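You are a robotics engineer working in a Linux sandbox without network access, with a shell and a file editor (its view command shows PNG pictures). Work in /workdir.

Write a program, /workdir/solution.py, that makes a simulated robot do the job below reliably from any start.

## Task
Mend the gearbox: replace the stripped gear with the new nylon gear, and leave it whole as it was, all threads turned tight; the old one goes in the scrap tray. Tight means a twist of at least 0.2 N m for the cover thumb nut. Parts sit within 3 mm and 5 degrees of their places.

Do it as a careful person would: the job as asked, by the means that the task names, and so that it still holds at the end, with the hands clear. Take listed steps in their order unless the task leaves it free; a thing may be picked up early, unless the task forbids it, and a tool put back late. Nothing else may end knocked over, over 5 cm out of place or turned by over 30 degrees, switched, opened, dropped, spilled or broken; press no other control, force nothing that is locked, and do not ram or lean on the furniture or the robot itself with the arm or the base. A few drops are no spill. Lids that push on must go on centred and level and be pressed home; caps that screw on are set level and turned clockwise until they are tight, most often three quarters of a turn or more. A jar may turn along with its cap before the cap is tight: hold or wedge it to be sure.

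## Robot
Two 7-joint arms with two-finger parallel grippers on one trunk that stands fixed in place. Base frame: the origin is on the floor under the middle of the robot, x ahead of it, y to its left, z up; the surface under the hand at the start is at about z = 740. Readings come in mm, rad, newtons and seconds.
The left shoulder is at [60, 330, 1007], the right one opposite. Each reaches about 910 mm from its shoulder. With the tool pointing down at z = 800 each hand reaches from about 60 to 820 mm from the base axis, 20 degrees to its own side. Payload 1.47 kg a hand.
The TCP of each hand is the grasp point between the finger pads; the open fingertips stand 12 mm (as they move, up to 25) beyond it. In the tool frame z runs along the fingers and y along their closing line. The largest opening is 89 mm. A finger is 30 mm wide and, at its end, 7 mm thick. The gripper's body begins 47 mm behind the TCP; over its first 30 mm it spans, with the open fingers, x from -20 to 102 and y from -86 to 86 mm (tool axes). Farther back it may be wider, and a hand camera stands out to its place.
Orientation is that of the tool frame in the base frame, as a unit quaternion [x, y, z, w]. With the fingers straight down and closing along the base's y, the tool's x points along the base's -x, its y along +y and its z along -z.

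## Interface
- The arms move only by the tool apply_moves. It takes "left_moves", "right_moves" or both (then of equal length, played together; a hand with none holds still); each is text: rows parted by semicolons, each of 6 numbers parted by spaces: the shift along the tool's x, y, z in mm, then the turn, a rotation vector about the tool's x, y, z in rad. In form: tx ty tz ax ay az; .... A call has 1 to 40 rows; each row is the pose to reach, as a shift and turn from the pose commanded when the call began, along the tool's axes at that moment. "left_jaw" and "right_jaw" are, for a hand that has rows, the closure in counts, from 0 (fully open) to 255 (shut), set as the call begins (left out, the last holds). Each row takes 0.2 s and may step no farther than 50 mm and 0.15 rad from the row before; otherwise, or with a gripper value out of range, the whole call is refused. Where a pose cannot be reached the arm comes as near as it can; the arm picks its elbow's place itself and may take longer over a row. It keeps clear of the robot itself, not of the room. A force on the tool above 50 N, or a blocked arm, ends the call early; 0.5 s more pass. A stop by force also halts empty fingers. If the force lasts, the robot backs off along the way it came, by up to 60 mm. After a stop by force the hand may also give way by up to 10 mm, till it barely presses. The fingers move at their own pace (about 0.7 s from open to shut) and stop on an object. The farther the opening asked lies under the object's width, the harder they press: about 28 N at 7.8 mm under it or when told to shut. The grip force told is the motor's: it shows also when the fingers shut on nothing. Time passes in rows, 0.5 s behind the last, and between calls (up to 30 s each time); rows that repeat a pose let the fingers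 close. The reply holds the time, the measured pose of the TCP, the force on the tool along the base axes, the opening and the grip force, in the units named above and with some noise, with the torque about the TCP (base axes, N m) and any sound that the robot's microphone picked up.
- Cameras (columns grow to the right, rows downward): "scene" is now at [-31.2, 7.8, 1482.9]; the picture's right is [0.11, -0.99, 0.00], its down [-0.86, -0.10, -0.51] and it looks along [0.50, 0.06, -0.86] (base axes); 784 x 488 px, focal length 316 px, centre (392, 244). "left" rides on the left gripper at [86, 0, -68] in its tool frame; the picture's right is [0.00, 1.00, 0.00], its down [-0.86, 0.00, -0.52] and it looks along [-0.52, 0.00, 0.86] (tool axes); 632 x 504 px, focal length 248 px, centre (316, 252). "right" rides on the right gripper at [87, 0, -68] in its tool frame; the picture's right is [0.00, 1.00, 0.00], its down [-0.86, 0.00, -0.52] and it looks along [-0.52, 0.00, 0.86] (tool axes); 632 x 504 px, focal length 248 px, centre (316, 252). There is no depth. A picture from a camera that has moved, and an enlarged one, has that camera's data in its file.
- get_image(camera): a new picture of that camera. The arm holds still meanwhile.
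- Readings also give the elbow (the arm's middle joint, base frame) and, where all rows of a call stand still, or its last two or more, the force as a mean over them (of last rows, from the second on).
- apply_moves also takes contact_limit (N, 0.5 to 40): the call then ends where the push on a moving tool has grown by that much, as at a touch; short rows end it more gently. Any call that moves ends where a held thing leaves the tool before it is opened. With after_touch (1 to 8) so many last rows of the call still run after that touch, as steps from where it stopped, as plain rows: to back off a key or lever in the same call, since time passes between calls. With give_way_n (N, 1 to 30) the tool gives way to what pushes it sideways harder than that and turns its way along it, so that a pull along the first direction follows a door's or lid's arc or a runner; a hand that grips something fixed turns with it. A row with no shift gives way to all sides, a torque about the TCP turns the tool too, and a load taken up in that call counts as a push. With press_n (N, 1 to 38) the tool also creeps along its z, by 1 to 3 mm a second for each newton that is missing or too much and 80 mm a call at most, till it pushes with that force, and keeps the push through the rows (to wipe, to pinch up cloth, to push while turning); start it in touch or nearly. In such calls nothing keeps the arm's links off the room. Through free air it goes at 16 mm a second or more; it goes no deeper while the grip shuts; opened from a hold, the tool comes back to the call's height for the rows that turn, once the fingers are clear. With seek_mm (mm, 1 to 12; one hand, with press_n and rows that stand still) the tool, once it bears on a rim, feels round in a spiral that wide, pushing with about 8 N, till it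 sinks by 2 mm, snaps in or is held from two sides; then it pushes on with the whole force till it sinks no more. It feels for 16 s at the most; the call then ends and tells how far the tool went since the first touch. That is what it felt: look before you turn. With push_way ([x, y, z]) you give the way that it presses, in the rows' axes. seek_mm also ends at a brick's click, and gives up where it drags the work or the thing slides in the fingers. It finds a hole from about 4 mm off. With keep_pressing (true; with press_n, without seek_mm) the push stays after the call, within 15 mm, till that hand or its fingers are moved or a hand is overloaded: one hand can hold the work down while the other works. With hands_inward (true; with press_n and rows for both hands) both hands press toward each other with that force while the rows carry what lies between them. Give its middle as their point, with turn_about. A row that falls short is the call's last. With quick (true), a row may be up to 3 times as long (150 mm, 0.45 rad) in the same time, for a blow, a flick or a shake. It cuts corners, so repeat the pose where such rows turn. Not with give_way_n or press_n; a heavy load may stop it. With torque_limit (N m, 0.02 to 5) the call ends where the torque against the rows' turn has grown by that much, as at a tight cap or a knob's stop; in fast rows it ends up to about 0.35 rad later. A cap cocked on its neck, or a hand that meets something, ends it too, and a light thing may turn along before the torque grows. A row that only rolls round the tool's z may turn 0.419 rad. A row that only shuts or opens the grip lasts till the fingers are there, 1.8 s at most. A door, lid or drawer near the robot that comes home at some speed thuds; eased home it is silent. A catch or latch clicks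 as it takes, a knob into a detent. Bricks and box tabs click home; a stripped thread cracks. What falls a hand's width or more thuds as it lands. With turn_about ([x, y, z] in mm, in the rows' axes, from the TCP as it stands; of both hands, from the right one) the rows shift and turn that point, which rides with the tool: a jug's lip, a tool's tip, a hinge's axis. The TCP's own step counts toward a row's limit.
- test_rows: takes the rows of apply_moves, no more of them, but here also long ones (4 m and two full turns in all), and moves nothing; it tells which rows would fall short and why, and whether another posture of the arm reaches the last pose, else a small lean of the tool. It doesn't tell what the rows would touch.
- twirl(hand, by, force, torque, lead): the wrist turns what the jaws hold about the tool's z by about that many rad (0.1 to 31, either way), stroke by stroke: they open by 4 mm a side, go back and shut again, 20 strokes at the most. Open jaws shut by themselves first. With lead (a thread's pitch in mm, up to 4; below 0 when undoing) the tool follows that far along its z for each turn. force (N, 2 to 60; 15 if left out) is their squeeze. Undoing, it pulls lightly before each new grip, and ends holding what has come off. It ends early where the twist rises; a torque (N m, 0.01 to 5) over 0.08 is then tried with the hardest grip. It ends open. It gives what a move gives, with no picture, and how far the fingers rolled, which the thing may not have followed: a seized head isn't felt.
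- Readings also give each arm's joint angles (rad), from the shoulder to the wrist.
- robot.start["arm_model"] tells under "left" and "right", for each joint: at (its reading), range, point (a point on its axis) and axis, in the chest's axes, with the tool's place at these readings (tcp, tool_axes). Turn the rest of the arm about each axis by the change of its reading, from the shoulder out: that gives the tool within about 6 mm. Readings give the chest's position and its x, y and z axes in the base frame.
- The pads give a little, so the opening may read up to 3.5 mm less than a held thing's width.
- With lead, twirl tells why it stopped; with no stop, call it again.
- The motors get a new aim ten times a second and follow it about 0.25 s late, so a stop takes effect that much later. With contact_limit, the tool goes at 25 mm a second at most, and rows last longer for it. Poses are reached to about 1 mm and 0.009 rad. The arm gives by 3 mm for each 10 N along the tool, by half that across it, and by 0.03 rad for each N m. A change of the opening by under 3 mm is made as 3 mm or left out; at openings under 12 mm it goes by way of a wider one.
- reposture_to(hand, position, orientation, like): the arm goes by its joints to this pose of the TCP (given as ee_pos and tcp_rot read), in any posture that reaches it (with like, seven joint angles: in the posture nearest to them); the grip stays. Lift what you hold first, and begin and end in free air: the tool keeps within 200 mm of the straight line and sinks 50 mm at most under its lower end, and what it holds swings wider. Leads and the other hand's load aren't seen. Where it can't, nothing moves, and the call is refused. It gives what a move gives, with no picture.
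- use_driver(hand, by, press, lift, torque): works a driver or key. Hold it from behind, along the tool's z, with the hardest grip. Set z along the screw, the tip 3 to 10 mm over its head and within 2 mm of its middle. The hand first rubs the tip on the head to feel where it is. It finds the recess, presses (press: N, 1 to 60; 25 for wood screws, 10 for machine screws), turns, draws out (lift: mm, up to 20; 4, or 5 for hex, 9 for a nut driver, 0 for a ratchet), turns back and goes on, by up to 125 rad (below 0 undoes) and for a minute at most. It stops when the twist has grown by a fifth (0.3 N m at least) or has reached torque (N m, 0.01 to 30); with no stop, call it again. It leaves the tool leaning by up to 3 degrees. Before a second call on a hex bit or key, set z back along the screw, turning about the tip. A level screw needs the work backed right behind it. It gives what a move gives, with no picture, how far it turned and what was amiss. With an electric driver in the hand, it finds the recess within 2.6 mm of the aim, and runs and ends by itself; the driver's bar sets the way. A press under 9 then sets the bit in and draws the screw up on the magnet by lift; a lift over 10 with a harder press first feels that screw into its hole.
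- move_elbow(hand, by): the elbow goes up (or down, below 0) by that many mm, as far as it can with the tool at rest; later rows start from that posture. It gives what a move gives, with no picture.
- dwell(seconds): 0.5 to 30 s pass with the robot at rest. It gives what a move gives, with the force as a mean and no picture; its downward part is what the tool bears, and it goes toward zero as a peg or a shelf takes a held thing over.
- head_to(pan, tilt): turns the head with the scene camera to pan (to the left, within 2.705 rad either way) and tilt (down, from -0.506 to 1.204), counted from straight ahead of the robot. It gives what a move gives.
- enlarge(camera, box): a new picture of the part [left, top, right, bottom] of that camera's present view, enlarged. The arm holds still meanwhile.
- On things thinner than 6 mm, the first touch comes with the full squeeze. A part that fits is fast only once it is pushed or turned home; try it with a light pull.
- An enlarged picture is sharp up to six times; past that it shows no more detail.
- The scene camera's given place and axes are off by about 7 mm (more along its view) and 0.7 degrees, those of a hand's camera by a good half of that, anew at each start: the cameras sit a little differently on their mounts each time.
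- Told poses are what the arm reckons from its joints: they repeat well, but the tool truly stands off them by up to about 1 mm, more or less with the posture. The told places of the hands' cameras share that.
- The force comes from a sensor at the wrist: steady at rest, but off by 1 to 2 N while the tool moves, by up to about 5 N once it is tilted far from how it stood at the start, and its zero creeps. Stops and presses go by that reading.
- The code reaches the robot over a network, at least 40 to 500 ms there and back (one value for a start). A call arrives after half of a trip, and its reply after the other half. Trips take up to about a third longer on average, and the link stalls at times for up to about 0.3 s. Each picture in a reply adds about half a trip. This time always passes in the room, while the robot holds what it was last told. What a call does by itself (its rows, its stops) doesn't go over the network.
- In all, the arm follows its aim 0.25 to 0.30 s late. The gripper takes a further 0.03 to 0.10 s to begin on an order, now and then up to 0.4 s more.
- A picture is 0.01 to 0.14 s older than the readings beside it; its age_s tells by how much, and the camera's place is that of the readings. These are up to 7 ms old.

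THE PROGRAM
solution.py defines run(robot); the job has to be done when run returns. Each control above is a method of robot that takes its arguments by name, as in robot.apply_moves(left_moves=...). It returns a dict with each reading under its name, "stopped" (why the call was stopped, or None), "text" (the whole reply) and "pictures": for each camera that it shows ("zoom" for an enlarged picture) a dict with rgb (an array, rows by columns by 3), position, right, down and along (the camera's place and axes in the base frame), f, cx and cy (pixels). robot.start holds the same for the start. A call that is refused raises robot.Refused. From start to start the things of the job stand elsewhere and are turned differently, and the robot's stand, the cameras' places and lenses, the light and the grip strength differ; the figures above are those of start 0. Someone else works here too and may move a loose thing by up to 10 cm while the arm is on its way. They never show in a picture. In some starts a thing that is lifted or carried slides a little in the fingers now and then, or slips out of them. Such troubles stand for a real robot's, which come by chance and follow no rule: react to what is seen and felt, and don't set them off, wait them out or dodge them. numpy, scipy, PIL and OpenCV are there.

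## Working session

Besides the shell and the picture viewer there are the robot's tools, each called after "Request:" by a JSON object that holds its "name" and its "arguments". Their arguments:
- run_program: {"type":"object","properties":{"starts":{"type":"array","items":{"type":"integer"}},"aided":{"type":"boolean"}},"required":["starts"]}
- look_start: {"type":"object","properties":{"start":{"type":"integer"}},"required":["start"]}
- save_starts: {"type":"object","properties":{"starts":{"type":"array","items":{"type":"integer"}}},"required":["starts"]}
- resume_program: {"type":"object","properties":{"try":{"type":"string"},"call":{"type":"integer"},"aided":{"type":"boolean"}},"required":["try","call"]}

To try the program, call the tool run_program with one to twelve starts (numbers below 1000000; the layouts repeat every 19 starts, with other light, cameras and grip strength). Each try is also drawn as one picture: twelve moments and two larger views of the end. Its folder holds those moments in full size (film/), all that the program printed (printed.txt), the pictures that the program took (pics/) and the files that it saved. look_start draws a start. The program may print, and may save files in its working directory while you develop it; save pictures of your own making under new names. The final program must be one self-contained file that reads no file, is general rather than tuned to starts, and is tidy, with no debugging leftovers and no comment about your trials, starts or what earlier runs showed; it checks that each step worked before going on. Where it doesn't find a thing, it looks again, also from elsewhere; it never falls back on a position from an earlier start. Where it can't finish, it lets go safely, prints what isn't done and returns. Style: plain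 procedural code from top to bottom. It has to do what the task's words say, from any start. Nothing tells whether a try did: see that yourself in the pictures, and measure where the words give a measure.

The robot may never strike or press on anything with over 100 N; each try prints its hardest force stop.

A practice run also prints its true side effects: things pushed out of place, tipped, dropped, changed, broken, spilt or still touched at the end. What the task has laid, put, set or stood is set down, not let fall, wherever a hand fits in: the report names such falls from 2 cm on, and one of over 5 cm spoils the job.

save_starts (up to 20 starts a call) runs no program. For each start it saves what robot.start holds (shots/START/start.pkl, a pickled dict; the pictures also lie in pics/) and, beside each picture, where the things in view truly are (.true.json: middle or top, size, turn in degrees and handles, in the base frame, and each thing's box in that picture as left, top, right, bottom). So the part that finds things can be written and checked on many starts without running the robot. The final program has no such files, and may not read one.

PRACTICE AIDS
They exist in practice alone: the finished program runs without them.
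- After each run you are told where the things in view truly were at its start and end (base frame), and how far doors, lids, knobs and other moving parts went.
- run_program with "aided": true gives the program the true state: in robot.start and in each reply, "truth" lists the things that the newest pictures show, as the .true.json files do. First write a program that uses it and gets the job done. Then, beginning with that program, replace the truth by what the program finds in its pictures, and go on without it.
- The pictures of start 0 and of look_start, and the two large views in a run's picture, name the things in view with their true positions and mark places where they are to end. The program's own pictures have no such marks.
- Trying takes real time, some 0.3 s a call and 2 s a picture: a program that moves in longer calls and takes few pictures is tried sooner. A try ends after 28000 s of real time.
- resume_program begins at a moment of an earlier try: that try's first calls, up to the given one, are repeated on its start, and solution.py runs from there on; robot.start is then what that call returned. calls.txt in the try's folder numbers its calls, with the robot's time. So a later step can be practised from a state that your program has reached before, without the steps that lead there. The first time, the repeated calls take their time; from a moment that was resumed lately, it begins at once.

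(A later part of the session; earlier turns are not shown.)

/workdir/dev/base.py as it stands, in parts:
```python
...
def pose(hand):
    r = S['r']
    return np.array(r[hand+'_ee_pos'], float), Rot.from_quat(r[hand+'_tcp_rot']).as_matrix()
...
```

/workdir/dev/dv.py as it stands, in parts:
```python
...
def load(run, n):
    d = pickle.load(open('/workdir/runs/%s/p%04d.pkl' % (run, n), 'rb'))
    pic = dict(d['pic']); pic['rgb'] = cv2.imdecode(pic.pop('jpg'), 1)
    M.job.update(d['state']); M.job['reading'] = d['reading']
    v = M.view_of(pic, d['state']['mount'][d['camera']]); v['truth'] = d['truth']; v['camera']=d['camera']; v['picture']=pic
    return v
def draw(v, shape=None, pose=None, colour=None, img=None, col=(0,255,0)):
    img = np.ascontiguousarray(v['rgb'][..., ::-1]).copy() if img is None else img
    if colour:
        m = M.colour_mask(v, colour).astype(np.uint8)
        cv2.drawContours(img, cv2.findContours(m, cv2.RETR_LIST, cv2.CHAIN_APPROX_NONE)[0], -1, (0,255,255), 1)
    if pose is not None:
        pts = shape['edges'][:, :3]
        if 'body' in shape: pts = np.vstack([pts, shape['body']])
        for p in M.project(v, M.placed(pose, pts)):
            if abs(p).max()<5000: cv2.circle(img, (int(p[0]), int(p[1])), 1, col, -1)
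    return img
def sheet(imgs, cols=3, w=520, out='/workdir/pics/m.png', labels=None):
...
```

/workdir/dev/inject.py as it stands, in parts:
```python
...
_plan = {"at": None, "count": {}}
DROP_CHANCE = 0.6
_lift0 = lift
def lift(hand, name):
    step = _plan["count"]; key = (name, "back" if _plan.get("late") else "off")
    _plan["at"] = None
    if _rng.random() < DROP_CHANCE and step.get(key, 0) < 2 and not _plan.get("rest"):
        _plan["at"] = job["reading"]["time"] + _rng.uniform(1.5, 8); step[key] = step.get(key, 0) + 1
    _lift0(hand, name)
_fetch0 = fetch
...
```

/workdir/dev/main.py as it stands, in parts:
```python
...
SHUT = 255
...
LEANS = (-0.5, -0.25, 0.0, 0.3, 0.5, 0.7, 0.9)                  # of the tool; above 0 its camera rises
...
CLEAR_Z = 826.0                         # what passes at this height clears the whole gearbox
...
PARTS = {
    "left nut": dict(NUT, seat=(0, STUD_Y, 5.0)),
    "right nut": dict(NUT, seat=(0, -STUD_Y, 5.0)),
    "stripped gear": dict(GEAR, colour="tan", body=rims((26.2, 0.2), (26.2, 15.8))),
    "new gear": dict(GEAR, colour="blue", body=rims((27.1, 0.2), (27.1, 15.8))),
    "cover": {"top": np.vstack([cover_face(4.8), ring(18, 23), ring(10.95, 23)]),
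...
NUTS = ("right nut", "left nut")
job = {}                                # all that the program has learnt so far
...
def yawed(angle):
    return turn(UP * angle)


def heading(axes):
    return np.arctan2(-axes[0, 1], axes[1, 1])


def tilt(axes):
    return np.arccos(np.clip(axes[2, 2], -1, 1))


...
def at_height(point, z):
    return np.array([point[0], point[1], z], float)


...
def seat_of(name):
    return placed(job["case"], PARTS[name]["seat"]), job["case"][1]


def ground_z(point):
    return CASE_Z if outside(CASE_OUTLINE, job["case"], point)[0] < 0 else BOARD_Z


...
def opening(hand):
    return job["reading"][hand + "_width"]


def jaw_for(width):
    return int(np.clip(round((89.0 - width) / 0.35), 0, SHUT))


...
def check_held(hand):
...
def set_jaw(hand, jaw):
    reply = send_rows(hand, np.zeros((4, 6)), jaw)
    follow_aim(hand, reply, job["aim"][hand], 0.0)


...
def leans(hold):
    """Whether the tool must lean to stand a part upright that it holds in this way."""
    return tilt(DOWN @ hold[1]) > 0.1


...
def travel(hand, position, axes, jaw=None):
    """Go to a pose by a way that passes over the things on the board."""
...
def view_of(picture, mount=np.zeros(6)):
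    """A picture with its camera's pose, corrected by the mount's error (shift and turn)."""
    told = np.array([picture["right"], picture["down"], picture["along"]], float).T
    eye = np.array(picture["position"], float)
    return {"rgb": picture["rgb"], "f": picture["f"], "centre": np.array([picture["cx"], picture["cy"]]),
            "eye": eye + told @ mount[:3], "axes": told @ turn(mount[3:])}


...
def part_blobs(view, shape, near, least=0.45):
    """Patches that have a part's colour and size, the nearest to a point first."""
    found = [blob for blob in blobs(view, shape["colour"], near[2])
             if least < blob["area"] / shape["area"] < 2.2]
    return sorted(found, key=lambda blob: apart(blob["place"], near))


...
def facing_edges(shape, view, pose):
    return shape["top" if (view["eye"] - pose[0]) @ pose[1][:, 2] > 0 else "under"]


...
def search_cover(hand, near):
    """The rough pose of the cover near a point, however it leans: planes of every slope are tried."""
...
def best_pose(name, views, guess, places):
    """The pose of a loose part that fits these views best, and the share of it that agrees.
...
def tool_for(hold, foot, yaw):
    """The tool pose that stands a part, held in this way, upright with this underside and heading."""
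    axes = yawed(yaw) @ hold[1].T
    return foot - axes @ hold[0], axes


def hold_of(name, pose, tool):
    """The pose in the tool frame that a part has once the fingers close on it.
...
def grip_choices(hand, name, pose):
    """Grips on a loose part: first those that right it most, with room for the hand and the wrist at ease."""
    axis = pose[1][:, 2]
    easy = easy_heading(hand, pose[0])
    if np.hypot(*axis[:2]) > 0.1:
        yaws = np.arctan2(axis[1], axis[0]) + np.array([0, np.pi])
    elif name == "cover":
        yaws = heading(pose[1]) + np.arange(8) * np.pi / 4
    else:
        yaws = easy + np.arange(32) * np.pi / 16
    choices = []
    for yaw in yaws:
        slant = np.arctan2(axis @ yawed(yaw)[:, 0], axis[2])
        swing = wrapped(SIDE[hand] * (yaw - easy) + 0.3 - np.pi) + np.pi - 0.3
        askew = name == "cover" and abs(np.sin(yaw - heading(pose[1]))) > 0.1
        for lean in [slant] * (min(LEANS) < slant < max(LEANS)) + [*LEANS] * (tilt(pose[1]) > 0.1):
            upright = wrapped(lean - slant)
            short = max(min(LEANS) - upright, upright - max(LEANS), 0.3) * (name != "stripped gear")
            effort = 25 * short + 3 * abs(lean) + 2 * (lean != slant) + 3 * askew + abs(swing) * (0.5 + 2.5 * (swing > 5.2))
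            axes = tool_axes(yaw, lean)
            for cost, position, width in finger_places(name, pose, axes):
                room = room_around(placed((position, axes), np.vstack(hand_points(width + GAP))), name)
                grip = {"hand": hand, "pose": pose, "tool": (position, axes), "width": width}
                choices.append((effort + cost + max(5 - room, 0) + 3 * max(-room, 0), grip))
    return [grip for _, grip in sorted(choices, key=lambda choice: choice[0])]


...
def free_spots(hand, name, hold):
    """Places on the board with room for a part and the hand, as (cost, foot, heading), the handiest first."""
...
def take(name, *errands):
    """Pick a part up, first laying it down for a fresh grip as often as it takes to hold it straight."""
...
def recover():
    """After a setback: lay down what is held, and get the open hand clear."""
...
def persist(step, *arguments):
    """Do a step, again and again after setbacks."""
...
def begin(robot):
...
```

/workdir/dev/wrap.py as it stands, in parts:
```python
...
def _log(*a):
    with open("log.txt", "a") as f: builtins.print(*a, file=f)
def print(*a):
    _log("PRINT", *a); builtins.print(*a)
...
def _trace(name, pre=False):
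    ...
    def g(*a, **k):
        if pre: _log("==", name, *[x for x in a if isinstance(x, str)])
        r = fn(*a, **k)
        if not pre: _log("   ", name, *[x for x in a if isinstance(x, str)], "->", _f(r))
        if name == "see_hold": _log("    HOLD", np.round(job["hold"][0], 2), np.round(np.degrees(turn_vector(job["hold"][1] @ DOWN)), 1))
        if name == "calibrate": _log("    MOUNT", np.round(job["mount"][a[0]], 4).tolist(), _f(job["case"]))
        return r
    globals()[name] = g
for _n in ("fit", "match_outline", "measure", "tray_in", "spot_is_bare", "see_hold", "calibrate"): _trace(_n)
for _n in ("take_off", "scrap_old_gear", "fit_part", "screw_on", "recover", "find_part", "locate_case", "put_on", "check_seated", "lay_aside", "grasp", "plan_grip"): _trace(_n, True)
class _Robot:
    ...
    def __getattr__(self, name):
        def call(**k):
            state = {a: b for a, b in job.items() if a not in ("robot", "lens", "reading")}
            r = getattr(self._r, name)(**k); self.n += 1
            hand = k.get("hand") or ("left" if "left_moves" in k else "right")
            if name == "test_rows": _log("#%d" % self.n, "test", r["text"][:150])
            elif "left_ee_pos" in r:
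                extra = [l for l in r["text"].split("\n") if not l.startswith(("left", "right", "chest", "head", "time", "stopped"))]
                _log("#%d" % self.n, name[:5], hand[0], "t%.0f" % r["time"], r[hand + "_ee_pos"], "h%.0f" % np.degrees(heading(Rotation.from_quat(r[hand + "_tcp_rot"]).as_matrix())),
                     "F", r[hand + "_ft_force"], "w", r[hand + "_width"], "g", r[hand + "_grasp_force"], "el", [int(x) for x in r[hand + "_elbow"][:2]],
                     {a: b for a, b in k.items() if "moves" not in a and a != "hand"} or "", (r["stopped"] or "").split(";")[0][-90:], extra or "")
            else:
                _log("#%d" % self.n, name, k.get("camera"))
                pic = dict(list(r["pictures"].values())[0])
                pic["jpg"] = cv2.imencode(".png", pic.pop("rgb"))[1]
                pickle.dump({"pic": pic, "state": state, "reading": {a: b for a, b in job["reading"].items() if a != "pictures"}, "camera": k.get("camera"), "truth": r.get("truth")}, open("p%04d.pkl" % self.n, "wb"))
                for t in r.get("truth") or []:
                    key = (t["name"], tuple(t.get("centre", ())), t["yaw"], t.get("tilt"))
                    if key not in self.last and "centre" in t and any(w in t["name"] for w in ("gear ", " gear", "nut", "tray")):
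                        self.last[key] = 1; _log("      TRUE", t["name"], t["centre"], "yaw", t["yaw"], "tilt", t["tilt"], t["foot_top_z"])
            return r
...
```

```bash
cd /workdir && python3 - <<'E'
s=open('dev/main.py').read()
a='''            effort = 25 * short + 3 * abs(lean) + 2 * (lean != slant) + 3 * askew + abs(swing) * (0.5 + 2.5 * (swing > 5.2))
'''
assert a in s
s=s.replace(a,'''            effort = 25 * short + 3 * abs(lean) + 2 * (lean != slant) + awkward
''')
a='''        askew = name == "cover" and abs(np.sin(yaw - heading(pose[1]))) > 0.1
        for lean'''
assert a in s
s=s.replace(a,'''        askew = name == "cover" and abs(np.sin(yaw - heading(pose[1]))) > 0.1
        awkward = 3 * askew + abs(swing) * (3.0 if swing > 5.2 else 0.5)
        for lean''')
open('dev/main.py','w').write(s)
s=open('dev/dv.py').read()
s=s.replace("pts = shape['edges'][:, :3]","pts = M.facing_edges(shape, v, pose)[:, :3]")
s=s.replace("    v = M.view_of(pic,","    pic['rgb'] = (pic['rgb'] * d['state'].get('gains', {}).get(d['camera'], 1)).astype(np.float32)\n    v = M.view_of(pic,")
s=s.replace("np.ascontiguousarray(v['rgb'][..., ::-1]).copy()","np.clip(v['rgb'][..., ::-1], 0, 255).astype(np.uint8).copy()")
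open('dev/dv.py','w').write(s)
s=open('dev/wrap.py').read()
s=s.replace('("fit", "match_outline", "measure",','("best_pose", "search_cover", "bare_spot", "measure",').replace('"spot_is_bare", ','').replace('"lay_aside", "grasp", "plan_grip"','"move_aside", "grasp"')
s=s.replace('''        if name == "calibrate"''','''        if name == "loose_grip": _log("    GRIP", np.round(r["tool"][0], 1), "yaw %.0f lean %.2f" % (np.degrees(heading(r["tool"][1])), np.arcsin(r["tool"][1][2, 0])), r["width"])
        if name == "calibrate"''').replace('("best_pose",','("loose_grip", "best_pose",')
s=s.replace('''hand = k.get("hand") or''','''hand = k.get("hand") or (job["hand"] if name == "dwell" else None) or''')
open('dev/wrap.py','w').write(s)
s=open('dev/inject.py').read()
s=s.replace('''_lift0 = lift
def lift(hand, name):
''','''_lift0 = comes_free
def comes_free(hand):
    name = job["held"]
''').replace("    _lift0(hand, name)","    return _lift0(hand)").replace(' and not _plan.get("rest")',' and not leans(job["hold"])').replace("< 2 and","< 1 and")
open('dev/inject.py','w').write(s)
E
cat > dev/t8.py <<'E'
import sys,re,time; sys.path.insert(0,'/workdir/dev')
from dv import *
def f(p): return None if p is None else (p[0].round(1).tolist(), round(np.degrees(M.heading(p[1]))), round(np.degrees(M.tilt(p[1]))))
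ims=[]
for run,name,ns,c in (('018_start11','right nut',(85,88),(-29,-94,756)),('018_start6','stripped gear',(139,142),(44,86,767)),('018_start3','stripped gear',(159,162),(39,146,778))):
    try: vs=[load(run,n) for n in ns]
    except Exception as e: print(e); continue
    c=M.job['case'][0]*[1,1,0]+c; sh=M.PARTS[name]; t=time.time()
    pl=[M.part_blobs(v,sh,c,least=0.3)[0]['place'] for v in vs]
    p,s=M.best_pose(name,vs,None,pl); print(run,f(p),s,time.time()-t)
    ims.append(draw(vs[0],sh,p))
    M.job['lies'][name]=p; t=time.time()
    for hand in M.SIDE:
        g=M.grip_choices(hand,name,p)[0]; h=M.hold_of(name,p,g['tool'])
        print('  ',hand,g['tool'][0].round(1),round(np.degrees(M.heading(g['tool'][1]))),np.arcsin(g['tool'][1][2,0]).round(2),g['width'],'hold',h[0].round(1),np.arctan2(h[1][0,2],-h[1][2,2]).round(2),len(M.free_spots(hand,name,h)),round(time.time()-t,1))
for run,ns,c in (('018_start11',(128,131),(-65,-61,0)),('018_start13',(237,240),(20,-70,0)),('018_start15',(123,126),(-75,62,0))):
    vs=[load(run,n) for n in ns]; it=iter(vs+[vs[0]])
    M.look_from=lambda *a,**k:None; M.close_view=lambda *a:next(it)
    t=time.time(); p=M.search_cover('left',M.job['case'][0]*[1,1,0]+c)
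    p2,s=M.best_pose('cover',vs,p,[]); print(run,f(p),f(p2),s,time.time()-t)
    ims.append(draw(vs[1],M.PARTS['cover'],p2 or p)); name='cover'
    M.job['lies'][name]=p2; t=time.time()
    for hand in M.SIDE:
        g=M.grip_choices(hand,name,p2)[0]; h=M.hold_of(name,p2,g['tool'])
        print('  ',hand,g['tool'][0].round(1),round(np.degrees(M.heading(g['tool'][1]))),np.arcsin(g['tool'][1][2,0]).round(2),g['width'],'hold',h[0].round(1),np.arctan2(h[1][0,2],-h[1][2,2]).round(2),len(M.free_spots(hand,name,h)),round(time.time()-t,1))
sheet(ims,cols=3,w=400)
E
python3 dev/t8.py
```

```text
018_start11 ([385.5, -153.8, 763.6], 0, 180) 0.90625 0.10423827171325684Traceback (most recent call last):
  File "/workdir/dev/t8.py", line 14, in <module>
    g=M.grip_choices(hand,name,p)[0]; h=M.hold_of(name,p,g['tool'])
      ~~~~~~~~~~~~~~^^^^^^^^^^^^^
  File "/workdir/dev/main.py", line 1005, in grip_choices
    for lean in [slant] * (min(LEANS) < slant < max(LEANS)) + [*LEANS] * (tilt(pose[1]) > 0.1):
                ~~~~~~~~^~~~~~~~~~~~~~~~~~~~~~~~~~~~~~~~~~~
TypeError: can't multiply sequence by non-int of type 'numpy.bool'
```

View /workdir/pics/m.png

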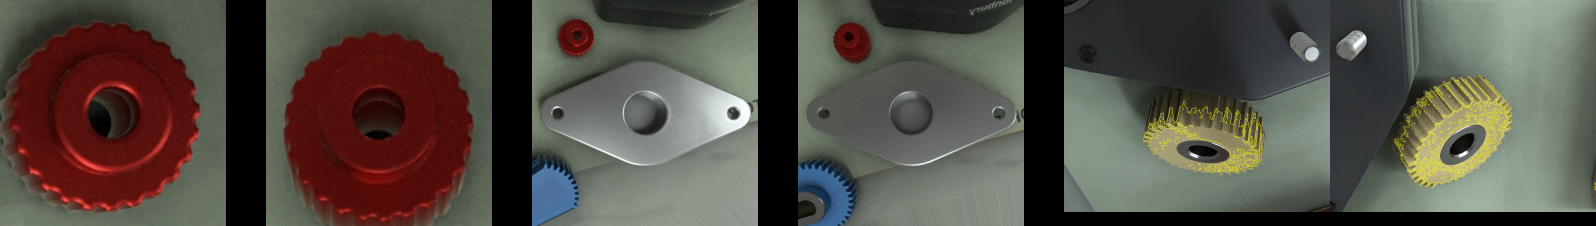

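```bash
cd /workdir && python3 - <<'E'
s=open('dev/main.py').read()
a='''        for lean in [slant] * (min(LEANS) < slant < max(LEANS)) + [*LEANS] * (tilt(pose[1]) > 0.1):
'''
assert a in s
s=s.replace(a,'''        for lean in {np.clip(slant, min(LEANS), max(LEANS)), *(LEANS if tilt(pose[1]) > 0.1 else ())}:
''')
open('dev/main.py','w').write(s)
E
python3 dev/t8.py
```

```text
018_start11 ([385.5, -153.8, 763.6], 0, 180) 0.90625 0.13547539710998535
   left [ 378.6 -160.7  778.2] -135 0.9 25.3 hold [-0.8  0.  35.3] -0.57 307 2.9
   right [ 383.6 -163.4  778.2] -101 0.9 25.3 hold [-0.8  0.  35.3] -0.57 556 6.5
018_start6 ([462.7, 85.5, 778.1], 53, 140) 0.5306451612903226 3.9767825603485107
   left [459.6  81.4 787.7] 53 0.0 53.0 hold [ 1.2 -0.  38.7] 0.0 51 0.5
   right [459.6  81.4 787.7] 53 0.0 53.0 hold [ 1.2 -0.  38.7] 0.0 57 1.1
018_start3 ([505.6, 142.6, 772.4], 20, 35) 0.2645161290322581 4.426893472671509
   left [501.4 117.5 808.3] -100 0.62 24.0 hold [-0. -0. 44.] -0.0 42 0.3
   right [501.4 117.5 808.3] -100 0.62 24.0 hold [-0. -0. 44.] -0.0 84 0.7
018_start11 ([319.7, -126.3, 771.6], 16, 179) ([319.7, -126.3, 771.6], 16, 179) 0.7641196013289037 57.84229516983032
   left [ 322.2 -135.   776.3] -74 0.9 69.7 hold [54.  -0.1 51.3] -0.97 8 2.2
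   right [ 322.2 -135.   776.3] -74 0.9 69.7 hold [54.  -0.1 51.3] -0.97 139 4.2
018_start13 ([469.5, -5.8, 758.4], 151, 58) None 0.0 64.62528371810913Traceback (most recent call last):
  File "/workdir/dev/t8.py", line 24, in <module>
    g=M.grip_choices(hand,name,p2)[0]; h=M.hold_of(name,p2,g['tool'])
      ~~~~~~~~~~~~~~^^^^^^^^^^^^^^
  File "/workdir/dev/main.py", line 991, in grip_choices
    axis = pose[1][:, 2]
           ~~~~^^^
TypeError: 'NoneType' object is not subscriptable
```

View /workdir/pics/m.png

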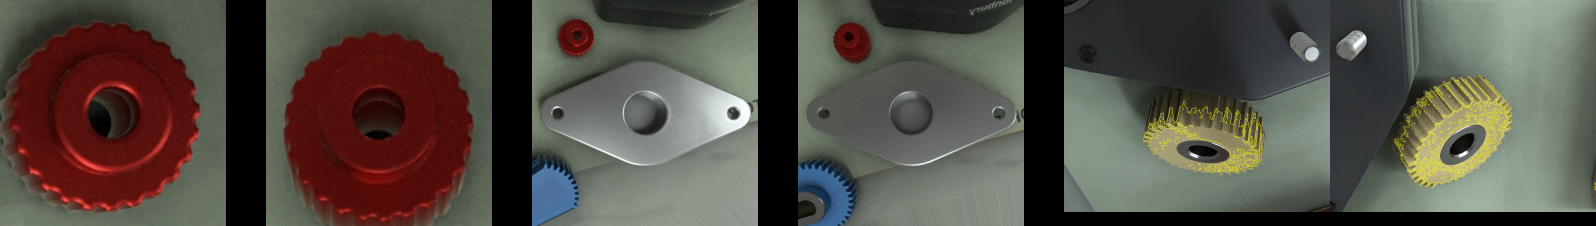

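```bash
cd /workdir && cat > dev/e30.py <<'E'


# ---- practice only: let parts go near the case on purpose, then recover them
_rng = np.random.default_rng()
def _truth(hand, name):
    tr = job["robot"].get_image(camera=hand).get("truth") or []
    word = {"cover": "gear cover", "new gear": "new nylon", "stripped gear": "stripped"}.get(name, "cover thumb")
    c = job["case"][0] * [1, 1, 0]
    return [((np.array(t["centre"]) - c).round().astype(int).tolist(), t["tilt"]) for t in tr if t["name"].startswith(word)]
def _drop(name):
    hand = take(name, job["case"][0])
    _log("HELD", name, _truth(hand, name))
    s = seat_of(name)[0]
    if name in NUTS: off = _rng.uniform(6, 30) * yawed(-np.sign(PARTS[name]["seat"][1]) * _rng.uniform(0, 1.7))[:, 0] * -1
    else: off = _rng.uniform(5, 75) * yawed(_rng.uniform(1.2, 2 * np.pi - 1.2))[:, 0]
    travel(hand, *tool_for(job["hold"], at_height(s + off, CLEAR_Z), 0.0))
    set_jaw(hand, jaw_for(opening(hand) + 5)); set_jaw(hand, None); set_jaw(hand, SHUT)
    _log("DROP", name, off.round()[:2], _truth(hand, name))
    try: check_held(hand)
    except Setback: pass
def _aside(name):
    hand = take(name, job["case"][0]); _log("HELD", name, _truth(hand, name)); recover()
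def _run(robot):
    begin(robot); persist(survey)
    for name, n in PLAN:
        try:
            for k in range(n): persist(_drop, name)
            persist(_aside if n else take_off, name)
        except Stuck as e:
            print("STUCK", name, e)
            if name != "new gear" and ground_z(job["lies"][name][0]) > 790 and name in NUTS: return
            recover()
E
(cat dev/main.py dev/wrap.py dev/e30.py; echo 'PLAN=[("right nut",2),("left nut",1),("cover",3),("stripped gear",2),("new gear",2)]') > solution.py
```

```text
(no output)
```

Request:
{"name": "run_program", "arguments": {"starts": [1,2,3,5], "aided": true}}

```text
start 1: the program ran to its end; ended at 2314 s after 1093 calls; force stops 0; side effects: none; picture: runs/019_start1/film.png
truly, at the start (base frame, mm): new nylon gear middle [466.0, -251.0, 763.0], turned -109.0 degrees; gear cover middle [465.0, -60.0, 806.0], turned -90.0 degrees; cover thumb nut middle [465.0, -2.0, 807.0], turned -90.0 degrees; cover thumb nut middle [465.0, -118.0, 807.0], turned -90.0 degrees; mend scrap top [505.0, 160.0, 753.0], turned -90.0 degrees; motor gear case middle [491.0, -60.0, 781.0], turned -90.0 degrees; repair kit board middle [465.0, -60.0, 744.0], turned -90.0 degrees; scrap tray middle [505.0, 160.0, 763.0], turned -90.0 degrees; gearbox leaflet middle [772.0, -167.0, 873.0], turned -91.0 degrees
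truly, at the end (base frame, mm): new nylon gear middle [500.0, -213.0, 763.0], turned -73.0 degrees; gear cover middle [339.0, -31.0, 771.0], turned -90.0 degrees; cover thumb nut middle [364.0, 2.0, 756.0], turned -80.0 degrees; cover thumb nut middle [382.0, -152.0, 756.0], turned -58.0 degrees; stripped gear middle [387.0, 87.0, 763.0], turned 47.0 degrees; mend scrap top [505.0, 160.0, 753.0], turned -90.0 degrees; motor gear case middle [491.0, -60.0, 781.0], turned -89.0 degrees; repair kit board middle [465.0, -60.0, 744.0], turned -90.0 degrees; gearbox leaflet middle [772.0, -167.0, 873.0], turned -91.0 degrees; scrap tray middle [505.0, 160.0, 763.0], turned -90.0 degrees
STUCK cover the cover is not to be found
Trying again: the fingers met something beside the stripped gear
Trying again: the fingers met something beside the stripped gear
Trying again: the fingers met something beside the stripped gear
Trying again: the fingers met something beside the stripped gear
Trying again: the fingers met something beside the stripped gear
Trying again: the fingers met something beside the stripped gear
Trying again: the stripped gear slipped out of the fingers
Trying again: the left arm cannot reach [ 439. -111.  865.]
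STUCK stripped gear it went wrong 8 times
Trying again: the new gear slipped out of the fingers

start 2: the program ran to its end; ended at 1531 s after 764 calls; force stops 0; side effects: mend gear on the floor; picture: runs/019_start2/film.png
truly, at the start (base frame, mm): new nylon gear middle [483.0, -126.0, 763.0], turned -68.0 degrees; gear cover middle [465.0, 90.0, 806.0], turned -90.0 degrees; cover thumb nut middle [465.0, 148.0, 807.0], turned -90.0 degrees; cover thumb nut middle [465.0, 32.0, 807.0], turned -90.0 degrees; mend scrap top [505.0, 310.0, 753.0], turned -90.0 degrees; motor gear case middle [491.0, 90.0, 781.0], turned -90.0 degrees; repair kit board middle [465.0, 90.0, 744.0], turned -90.0 degrees; scrap tray middle [505.0, 310.0, 763.0], turned -90.0 degrees; gearbox leaflet middle [773.0, 113.0, 873.0], turned -77.0 degrees
truly, at the end (base frame, mm): gear cover middle [327.0, 61.0, 757.0], turned -85.0 degrees; cover thumb nut middle [397.0, 227.0, 756.0], turned 101.0 degrees; cover thumb nut middle [471.0, -1.0, 756.0], turned -115.0 degrees; stripped gear middle [697.0, -70.0, 758.0], turned -32.0 degrees; mend scrap top [505.0, 310.0, 753.0], turned -90.0 degrees; motor gear case middle [491.0, 91.0, 781.0], turned -90.0 degrees; repair kit board middle [465.0, 90.0, 744.0], turned -90.0 degrees; scrap tray middle [505.0, 310.0, 763.0], turned -90.0 degrees; gearbox leaflet middle [782.0, 115.0, 873.0], turned -79.0 degrees
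Trying again: the right nut slipped out of the fingers
Trying again: the right arm cannot reach [472.  20. 851.]
Trying again: the right arm cannot reach [445.   2. 851.]
Trying again: the right arm cannot reach [445.   2. 851.]
Trying again: the right arm cannot reach [472.  20. 851.]
Trying again: the right arm cannot reach [468.  -9. 851.]
Trying again: the right arm cannot reach [445.   2. 851.]
Trying again: the right arm cannot reach [472.  20. 851.]
Trying again: the right arm cannot reach [445.   2. 851.]
STUCK right nut it went wrong 8 times
STUCK cover the cover is not to be found
STUCK stripped gear the stripped gear is not to be found
Trying again: the new gear slipped out of the fingers
STUCK new gear the new gear is not to be found

start 3: the program crashed; ended at 759 s after 351 calls; force stops 0; side effects: none; picture: runs/019_start3/film.png
truly, at the start (base frame, mm): new nylon gear middle [349.0, -223.0, 763.0], turned 136.0 degrees; gear cover middle [465.0, -10.0, 806.0], turned -90.0 degrees; cover thumb nut middle [465.0, 48.0, 807.0], turned -90.0 degrees; cover thumb nut middle [465.0, -68.0, 807.0], turned -90.0 degrees; mend scrap top [505.0, 210.0, 753.0], turned -90.0 degrees; scrap tray middle [505.0, 210.0, 763.0], turned -90.0 degrees; motor gear case middle [491.0, -10.0, 781.0], turned -90.0 degrees; repair kit board middle [465.0, -10.0, 744.0], turned -90.0 degrees; gearbox leaflet middle [758.0, 21.0, 873.0], turned -76.0 degrees
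truly, at the end (base frame, mm): new nylon gear middle [349.0, -223.0, 763.0], turned 136.0 degrees; gear cover middle [465.0, -11.0, 806.0], turned -90.0 degrees; cover thumb nut middle [464.0, 47.0, 807.0], turned -89.0 degrees; cover thumb nut middle [377.0, -68.0, 756.0], turned -141.0 degrees; mend scrap top [505.0, 210.0, 753.0], turned -90.0 degrees; motor gear case middle [491.0, -11.0, 781.0], turned -90.0 degrees; repair kit board middle [465.0, -10.0, 744.0], turned -90.0 degrees; gearbox leaflet middle [758.0, 21.0, 873.0], turned -76.0 degrees; scrap tray middle [505.0, 210.0, 763.0], turned -90.0 degrees
Trying again: the fingers met something beside the right nut
Trying again: the right arm cannot reach [440. -98. 851.]
Trying again: the right arm cannot reach [ 475. -101.  851.]
Trying again: the right arm cannot reach [ 474. -106.  851.]
Trying again: the right arm cannot reach [542. -11. 880.]
Trying again: the right arm cannot reach [542. -11. 880.]
Trying again: the right arm cannot reach [542. -11. 880.]
Trying again: the right arm cannot reach [542. -11. 880.]
Trying again: the right arm cannot reach [542. -11. 880.]
Trying again: the right arm cannot reach [542. -11. 880.]
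Trying again: the right arm cannot reach [542. -11. 880.]
Trying again: the right arm cannot reach [542. -11. 880.]
STUCK left nut it went wrong 8 times
Traceback (most recent call last):
  File "solution.py", line 1497, in _run
    for k in range(n): persist(_drop, name)
                       ~~~~~~~^^^^^^^^^^^^^
  File "solution.py", line 1246, in persist
    raise Stuck("it went wrong %d times" % TRIES)
<run_path>.Stuck: it went wrong 8 times

During handling of the above exception, another exception occurred:

Traceback (most recent call last):
  File "solution.py", line 1470, in run
    _run(_Robot(robot))
    ~~~~^^^^^^^^^^^^^^^
  File "solution.py", line 1501, in _run
    if name != "new gear" and ground_z(job["lies"][name][0]) > 790 and name in NUTS: return
                                       ~~~~~~~~~~~^^^^^^
KeyError: 'left nut'

start 5: the program crashed; ended at 1150 s after 455 calls; force stops 0; side effects: mend cover is still touched; picture: runs/019_start5/film.png
truly, at the start (base frame, mm): new nylon gear middle [498.0, -213.0, 763.0], turned -144.0 degrees; gear cover middle [565.0, -60.0, 806.0], turned -90.0 degrees; cover thumb nut middle [565.0, -2.0, 807.0], turned -90.0 degrees; cover thumb nut middle [565.0, -118.0, 807.0], turned -90.0 degrees; mend scrap top [605.0, 160.0, 753.0], turned -90.0 degrees; scrap tray middle [605.0, 160.0, 763.0], turned -90.0 degrees; motor gear case middle [591.0, -60.0, 781.0], turned -90.0 degrees; repair kit board middle [565.0, -60.0, 744.0], turned -90.0 degrees
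truly, at the end (base frame, mm): new nylon gear middle [498.0, -213.0, 763.0], turned -144.0 degrees; gear cover middle [500.0, -100.0, 782.0], turned 97.0 degrees; cover thumb nut middle [473.0, 15.0, 756.0], turned -137.0 degrees; cover thumb nut middle [564.0, -300.0, 756.0], turned 122.0 degrees; stripped gear middle [565.0, -60.0, 791.0], turned -90.0 degrees; mend scrap top [605.0, 160.0, 753.0], turned -90.0 degrees; repair kit board middle [565.0, -60.0, 744.0], turned -90.0 degrees; motor gear case middle [591.0, -60.0, 781.0], turned -90.0 degrees; scrap tray middle [605.0, 160.0, 763.0], turned -90.0 degrees; gearbox leaflet middle [817.0, -133.0, 873.0], turned -87.0 degrees
Trying again: the cover meets something on its way down
Trying again: the cover meets something on its way down
Trying again: the cover meets something on its way down
Trying again: the cover meets something on its way down
Trying again: the cover meets something on its way down
Trying again: the cover meets something on its way down
Trying again: the cover meets something on its way down
Trying again: the cover meets something on its way down
STUCK cover it went wrong 8 times
Traceback (most recent call last):
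  File "solution.py", line 1497, in _run
    for k in range(n): persist(_drop, name)
                       ~~~~~~~^^^^^^^^^^^^^
  File "solution.py", line 1246, in persist
    raise Stuck("it went wrong %d times" % TRIES)
<run_path>.Stuck: it went wrong 8 times

During handling of the above exception, another exception occurred:

Traceback (most recent call last):
  File "solution.py", line 1470, in run
    _run(_Robot(robot))
    ~~~~^^^^^^^^^^^^^^^
  File "solution.py", line 1502, in _run
    recover()
    ~~~~~~~^^
  File "solution.py", line 1435, in g
    r = fn(*a, **k)
  File "solution.py", line 1230, in recover
    set_down(hand, *(bare_spot(hand, name, job["hold"]) or (foot, heading(axes))))
    ~~~~~~~~^^^^^^^^^^^^^^^^^^^^^^^^^^^^^^^^^^^^^^^^^^^^^^^^^^^^^^^^^^^^^^^^^^^^^^
  File "solution.py", line 1156, in set_down
    raise Setback("the %s meets something on its way down" % job["held"])
<run_path>.Setback: the cover meets something on its way down
```

```bash
cd /workdir && cat > dev/sm.py <<'E'
import sys,re
for run in sys.argv[1:]:
    lo,hi=0,99999
    if ':' in run: run,lo,hi=run.split(':'); lo=int(lo); hi=int(hi)
    print('---',run); n=0; out=[]; sh=''
    for l in open('/workdir/runs/%s/log.txt'%run):
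        l=l.strip(); m=re.match(r'#(\d+)',l)
        if m:
            n=int(m.group(1))
            if lo<=n<=hi and 'leant' in l: out.append('LEANT#%d'%n)
            continue
        if not lo<=n<=hi: continue
        if l.startswith('best_pose'): sh=l.split(',')[-1][:-1]
        elif l.startswith('measure'):
            m=re.search(r'tilt ([0-9.]+)',l); out.append('m%s#%d:%s%s'%(l.split()[1][0],n,'t%.0f'%float(m.group(1)) if m else 'None',sh)); sh=''
        elif l.startswith('GRIP'): out.append('G('+l.split(']')[1].replace('yaw ','').replace('lean ','').strip()+')')
        elif l.startswith('search_cover'): out.append('S#%d'%n+re.search(r'tilt [0-9]+',l).group(0))
        elif l.startswith('DROP'): out.append('\n#%d '%n+re.sub(r'\[ *-?\d+\. +-?\d+\.\]','',l).replace(', ',','))
        elif l.startswith('HELD'): out.append('HELD')
        elif l.startswith('PRINT'): out.append('"'+l[6:].replace('Trying again: the ','')[:42]+'"')
        elif l.startswith('== move_aside'): out.append('aside')
    print(' '.join(out))
E
python3 dev/sm.py 019_start1 019_start2 019_start3 019_start5
```

```text
--- 019_start1
HELD 
#72 DROP right nut  [([0,57,807],0),([-16,-101,756],180)] mr#83:t180 0.90 G(-90 0.90 25.3) aside mr#128:t90 0.82 G(-45 -0.25 25.3) aside mr#161:t0 0.99 G(-0 0.00 25.3) HELD 
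#173 DROP right nut  [([0,57,807],0),([-13,-66,805],37)] mr#184:t36 0.76 G(-148 0.00 25.3) aside mr#214:t0 0.99 G(-0 0.00 25.3) HELD HELD 
#245 DROP left nut  [([-76,78,756],0),([-82,-91,756],0)] mr#251:t0 0.97 G(-0 0.00 25.3) HELD HELD 
#279 DROP cover  [([3,30,821],7)] mr#290:None 0.31 mr#301:None 0.12 S#312tilt 7 mr#319:t8 0.96 G(-55 0.13 40.0) aside mr#342:t0 0.94 G(-45 -0.00 40.0) HELD 
#354 DROP cover  [([-128,40,771],106)] mr#360:None 0.24 mr#369:None 0.11 S#380tilt 100 mr#387:None 0.00 mr#398:None 0.20 mr#406:None 0.13 mr#415:None 0.06 mr#431:None 0.17 mr#439:None 0.09 mr#455:None 0.14 mr#471:None 0.12 "STUCK cover the cover is not to be found" HELD 
#485 DROP stripped gear  [([-99,94,767],139)] mr#495:None 0.33 mr#518:None 0.38 ml#529:None ml#536:None mr#551:None 0.34 ml#562:None ml#576:None mr#591:None 0.30 mr#614:None 0.33 ml#634:t138 0.55 G(140 0.00 53.0) "fingers met something beside the stripped " ml#641:None ml#646:None ml#653:None ml#665:None mr#678:None 0.39 ml#692:None mr#706:None 0.30 mr#729:None 0.34 ml#749:t138 0.51 G(136 0.30 53.0) "fingers met something beside the stripped " ml#758:None ml#763:None mr#777:None 0.32 ml#788:None ml#798:None mr#811:None 0.35 ml#825:None mr#840:None 0.30 mr#861:None 0.42 ml#880:t138 0.51 G(140 0.50 53.0) "fingers met something beside the stripped " ml#889:None ml#901:t138 0.50 G(136 0.70 53.0) "fingers met something beside the stripped " ml#911:None ml#923:t138 0.53 G(141 0.90 53.0) "fingers met something beside the stripped " ml#940:t140 0.49 G(-46 0.00 53.0) "fingers met something beside the stripped " ml#955:t142 0.47 G(-44 0.30 53.0) "stripped gear slipped out of the fingers" ml#973:t140 0.53 G(156 0.30 53.0) HELD "left arm cannot reach [ 439. -111.  865.]" "STUCK stripped gear it went wrong 8 times" mr#1005:t0 1.00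 G(-6 0.00 24.0) "new gear slipped out of the fingers" mr#1020:t0 0.97 G(5 0.00 24.0) HELD 
#1033 DROP new gear  [([-18,23,815],13)] mr#1039:t13 0.91 G(-51 0.00 24.0) aside mr#1060:t0 1.00 G(-0 0.00 24.0) HELD 
#1072 DROP new gear  [([19,48,819],27)] mr#1078:t26 0.94 G(-37 0.45 24.0) HELD
--- 019_start2
HELD 
#81 DROP right nut  [([-1,58,807],0),([-105,-162,762],90)] mr#86:None mr#109:t90 0.72 G(-17 -0.25 25.3) aside "right nut slipped out of the fingers" mr#151:None mr#176:t136 0.62 G(177 -0.25 25.3) aside mr#218:t0 1.00 G(-0 0.00 25.3) HELD 
#230 DROP right nut  [([-1,58,807],0),([3,-99,756],180)] mr#241:t180 0.85 G(-90 0.90 25.3) aside "right arm cannot reach [472.  20. 851.]" mr#260:t180 0.87 G(-79 0.90 25.3) aside "right arm cannot reach [445.   2. 851.]" mr#279:t180 0.89 G(-101 0.90 25.3) aside "right arm cannot reach [445.   2. 851.]" mr#297:t180 0.88 G(-90 0.70 25.3) aside "right arm cannot reach [472.  20. 851.]" mr#316:t180 0.89 "right arm cannot reach [468.  -9. 851.]" mr#332:t180 0.87 G(-79 0.70 25.3) aside "right arm cannot reach [445.   2. 851.]" mr#351:t180 0.88 G(-68 0.90 25.3) aside "right arm cannot reach [472.  20. 851.]" mr#371:t180 0.88 G(-101 0.70 25.3) aside "right arm cannot reach [445.   2. 851.]" "STUCK right nut it went wrong 8 times" HELD 
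#402 DROP left nut  [([-17,129,756],0),([3,-99,756],180)] ml#408:t0 0.96 G(1 0.00 25.3) HELD HELD 
#436 DROP cover  [([-138,-30,757],162)] ml#442:None 0.21 ml#455:None 0.28 S#465tilt 41 ml#473:None 0.00 ml#486:None 0.31 ml#500:None 0.27 mr#517:None 0.23 ml#529:None 0.16 ml#542:None 0.26 ml#550:None 0.11 mr#566:None 0.21 "STUCK cover the cover is not to be found" HELD 
#584 DROP stripped gear  [([-11,16,816],17)] ml#594:t18 0.60 G(129 0.32 24.0) HELD 
#607 DROP stripped gear  [([231,-161,758],141)] ml#617:None 0.31 ml#630:None 0.35 mr#638:None ml#653:None 0.38 ml#675:None 0.26 ml#687:None 0.36 "STUCK stripped gear the stripped gear is n" mr#700:t0 1.00 G(-0 0.00 24.0) HELD "new gear slipped out of the fingers" mr#711:None mr#719:t0 1.00 G(-68 0.00 24.0) HELD 
#731 DROP new gear  [([-32,-69,27],90)] mr#734:None "STUCK new gear the new gear is not to be f"
--- 019_start3
HELD 
#75 DROP right nut  [([-2,58,807],0),([8,-90,756],180)] mr#88:t180 0.76 G(-90 0.90 25.3) aside "fingers met something beside the right nut" mr#121:t180 0.83 G(-79 0.90 25.3) aside "right arm cannot reach [440. -98. 851.]" mr#140:t180 0.85 "right arm cannot reach [ 475. -101.  851.]" mr#156:t180 0.78 "right arm cannot reach [ 474. -106.  851.]" mr#172:t180 0.84 G(-90 0.00 25.3) aside mr#201:t180 0.93 G(-0 -0.50 25.3) aside mr#241:t0 0.99 G(-0 0.00 25.3) HELD 
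#253 DROP right nut  [([-2,58,807],0),([-59,-73,756],180)] mr#263:t180 0.93 G(11 -0.50 25.3) aside mr#296:t0 0.99 G(-0 0.00 25.3) HELD "right arm cannot reach [542. -11. 880.]" "right arm cannot reach [542. -11. 880.]" "right arm cannot reach [542. -11. 880.]" "right arm cannot reach [542. -11. 880.]" "right arm cannot reach [542. -11. 880.]" "right arm cannot reach [542. -11. 880.]" "right arm cannot reach [542. -11. 880.]" "right arm cannot reach [542. -11. 880.]" "STUCK left nut it went wrong 8 times"
--- 019_start5
HELD 
#69 DROP right nut  [([0,57,807],0),([-11,-70,805],41)] mr#81:t39 0.93 G(-135 0.00 25.3) aside mr#112:t0 0.97 G(-0 0.00 25.3) HELD 
#124 DROP right nut  [([0,57,807],0),([-12,-95,756],180)] mr#136:t180 0.84 G(-101 0.90 25.3) aside mr#186:t88 0.78 G(-77 -0.25 25.3) aside mr#217:t0 0.98 G(-14 0.00 25.3) HELD HELD 
#248 DROP left nut  [([-41,78,756],180),([-1,-240,756],0)] mr#258:t0 0.87 G(-23 0.00 25.3) HELD HELD 
#287 DROP cover  [([-28,-6,812],17)] mr#298:t13 0.52 G(6 -0.22 40.0) HELD 
#312 DROP cover  [([-14,4,816],17)] mr#324:None 0.37 mr#334:None 0.18 S#345tilt 17 mr#352:t17 0.96 G(-162 0.30 40.0) aside "cover meets something on its way down" "cover meets something on its way down" "cover meets something on its way down" "cover meets something on its way down" "cover meets something on its way down" "cover meets something on its way down" "cover meets something on its way down" "cover meets something on its way down" "STUCK cover it went wrong 8 times"
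```

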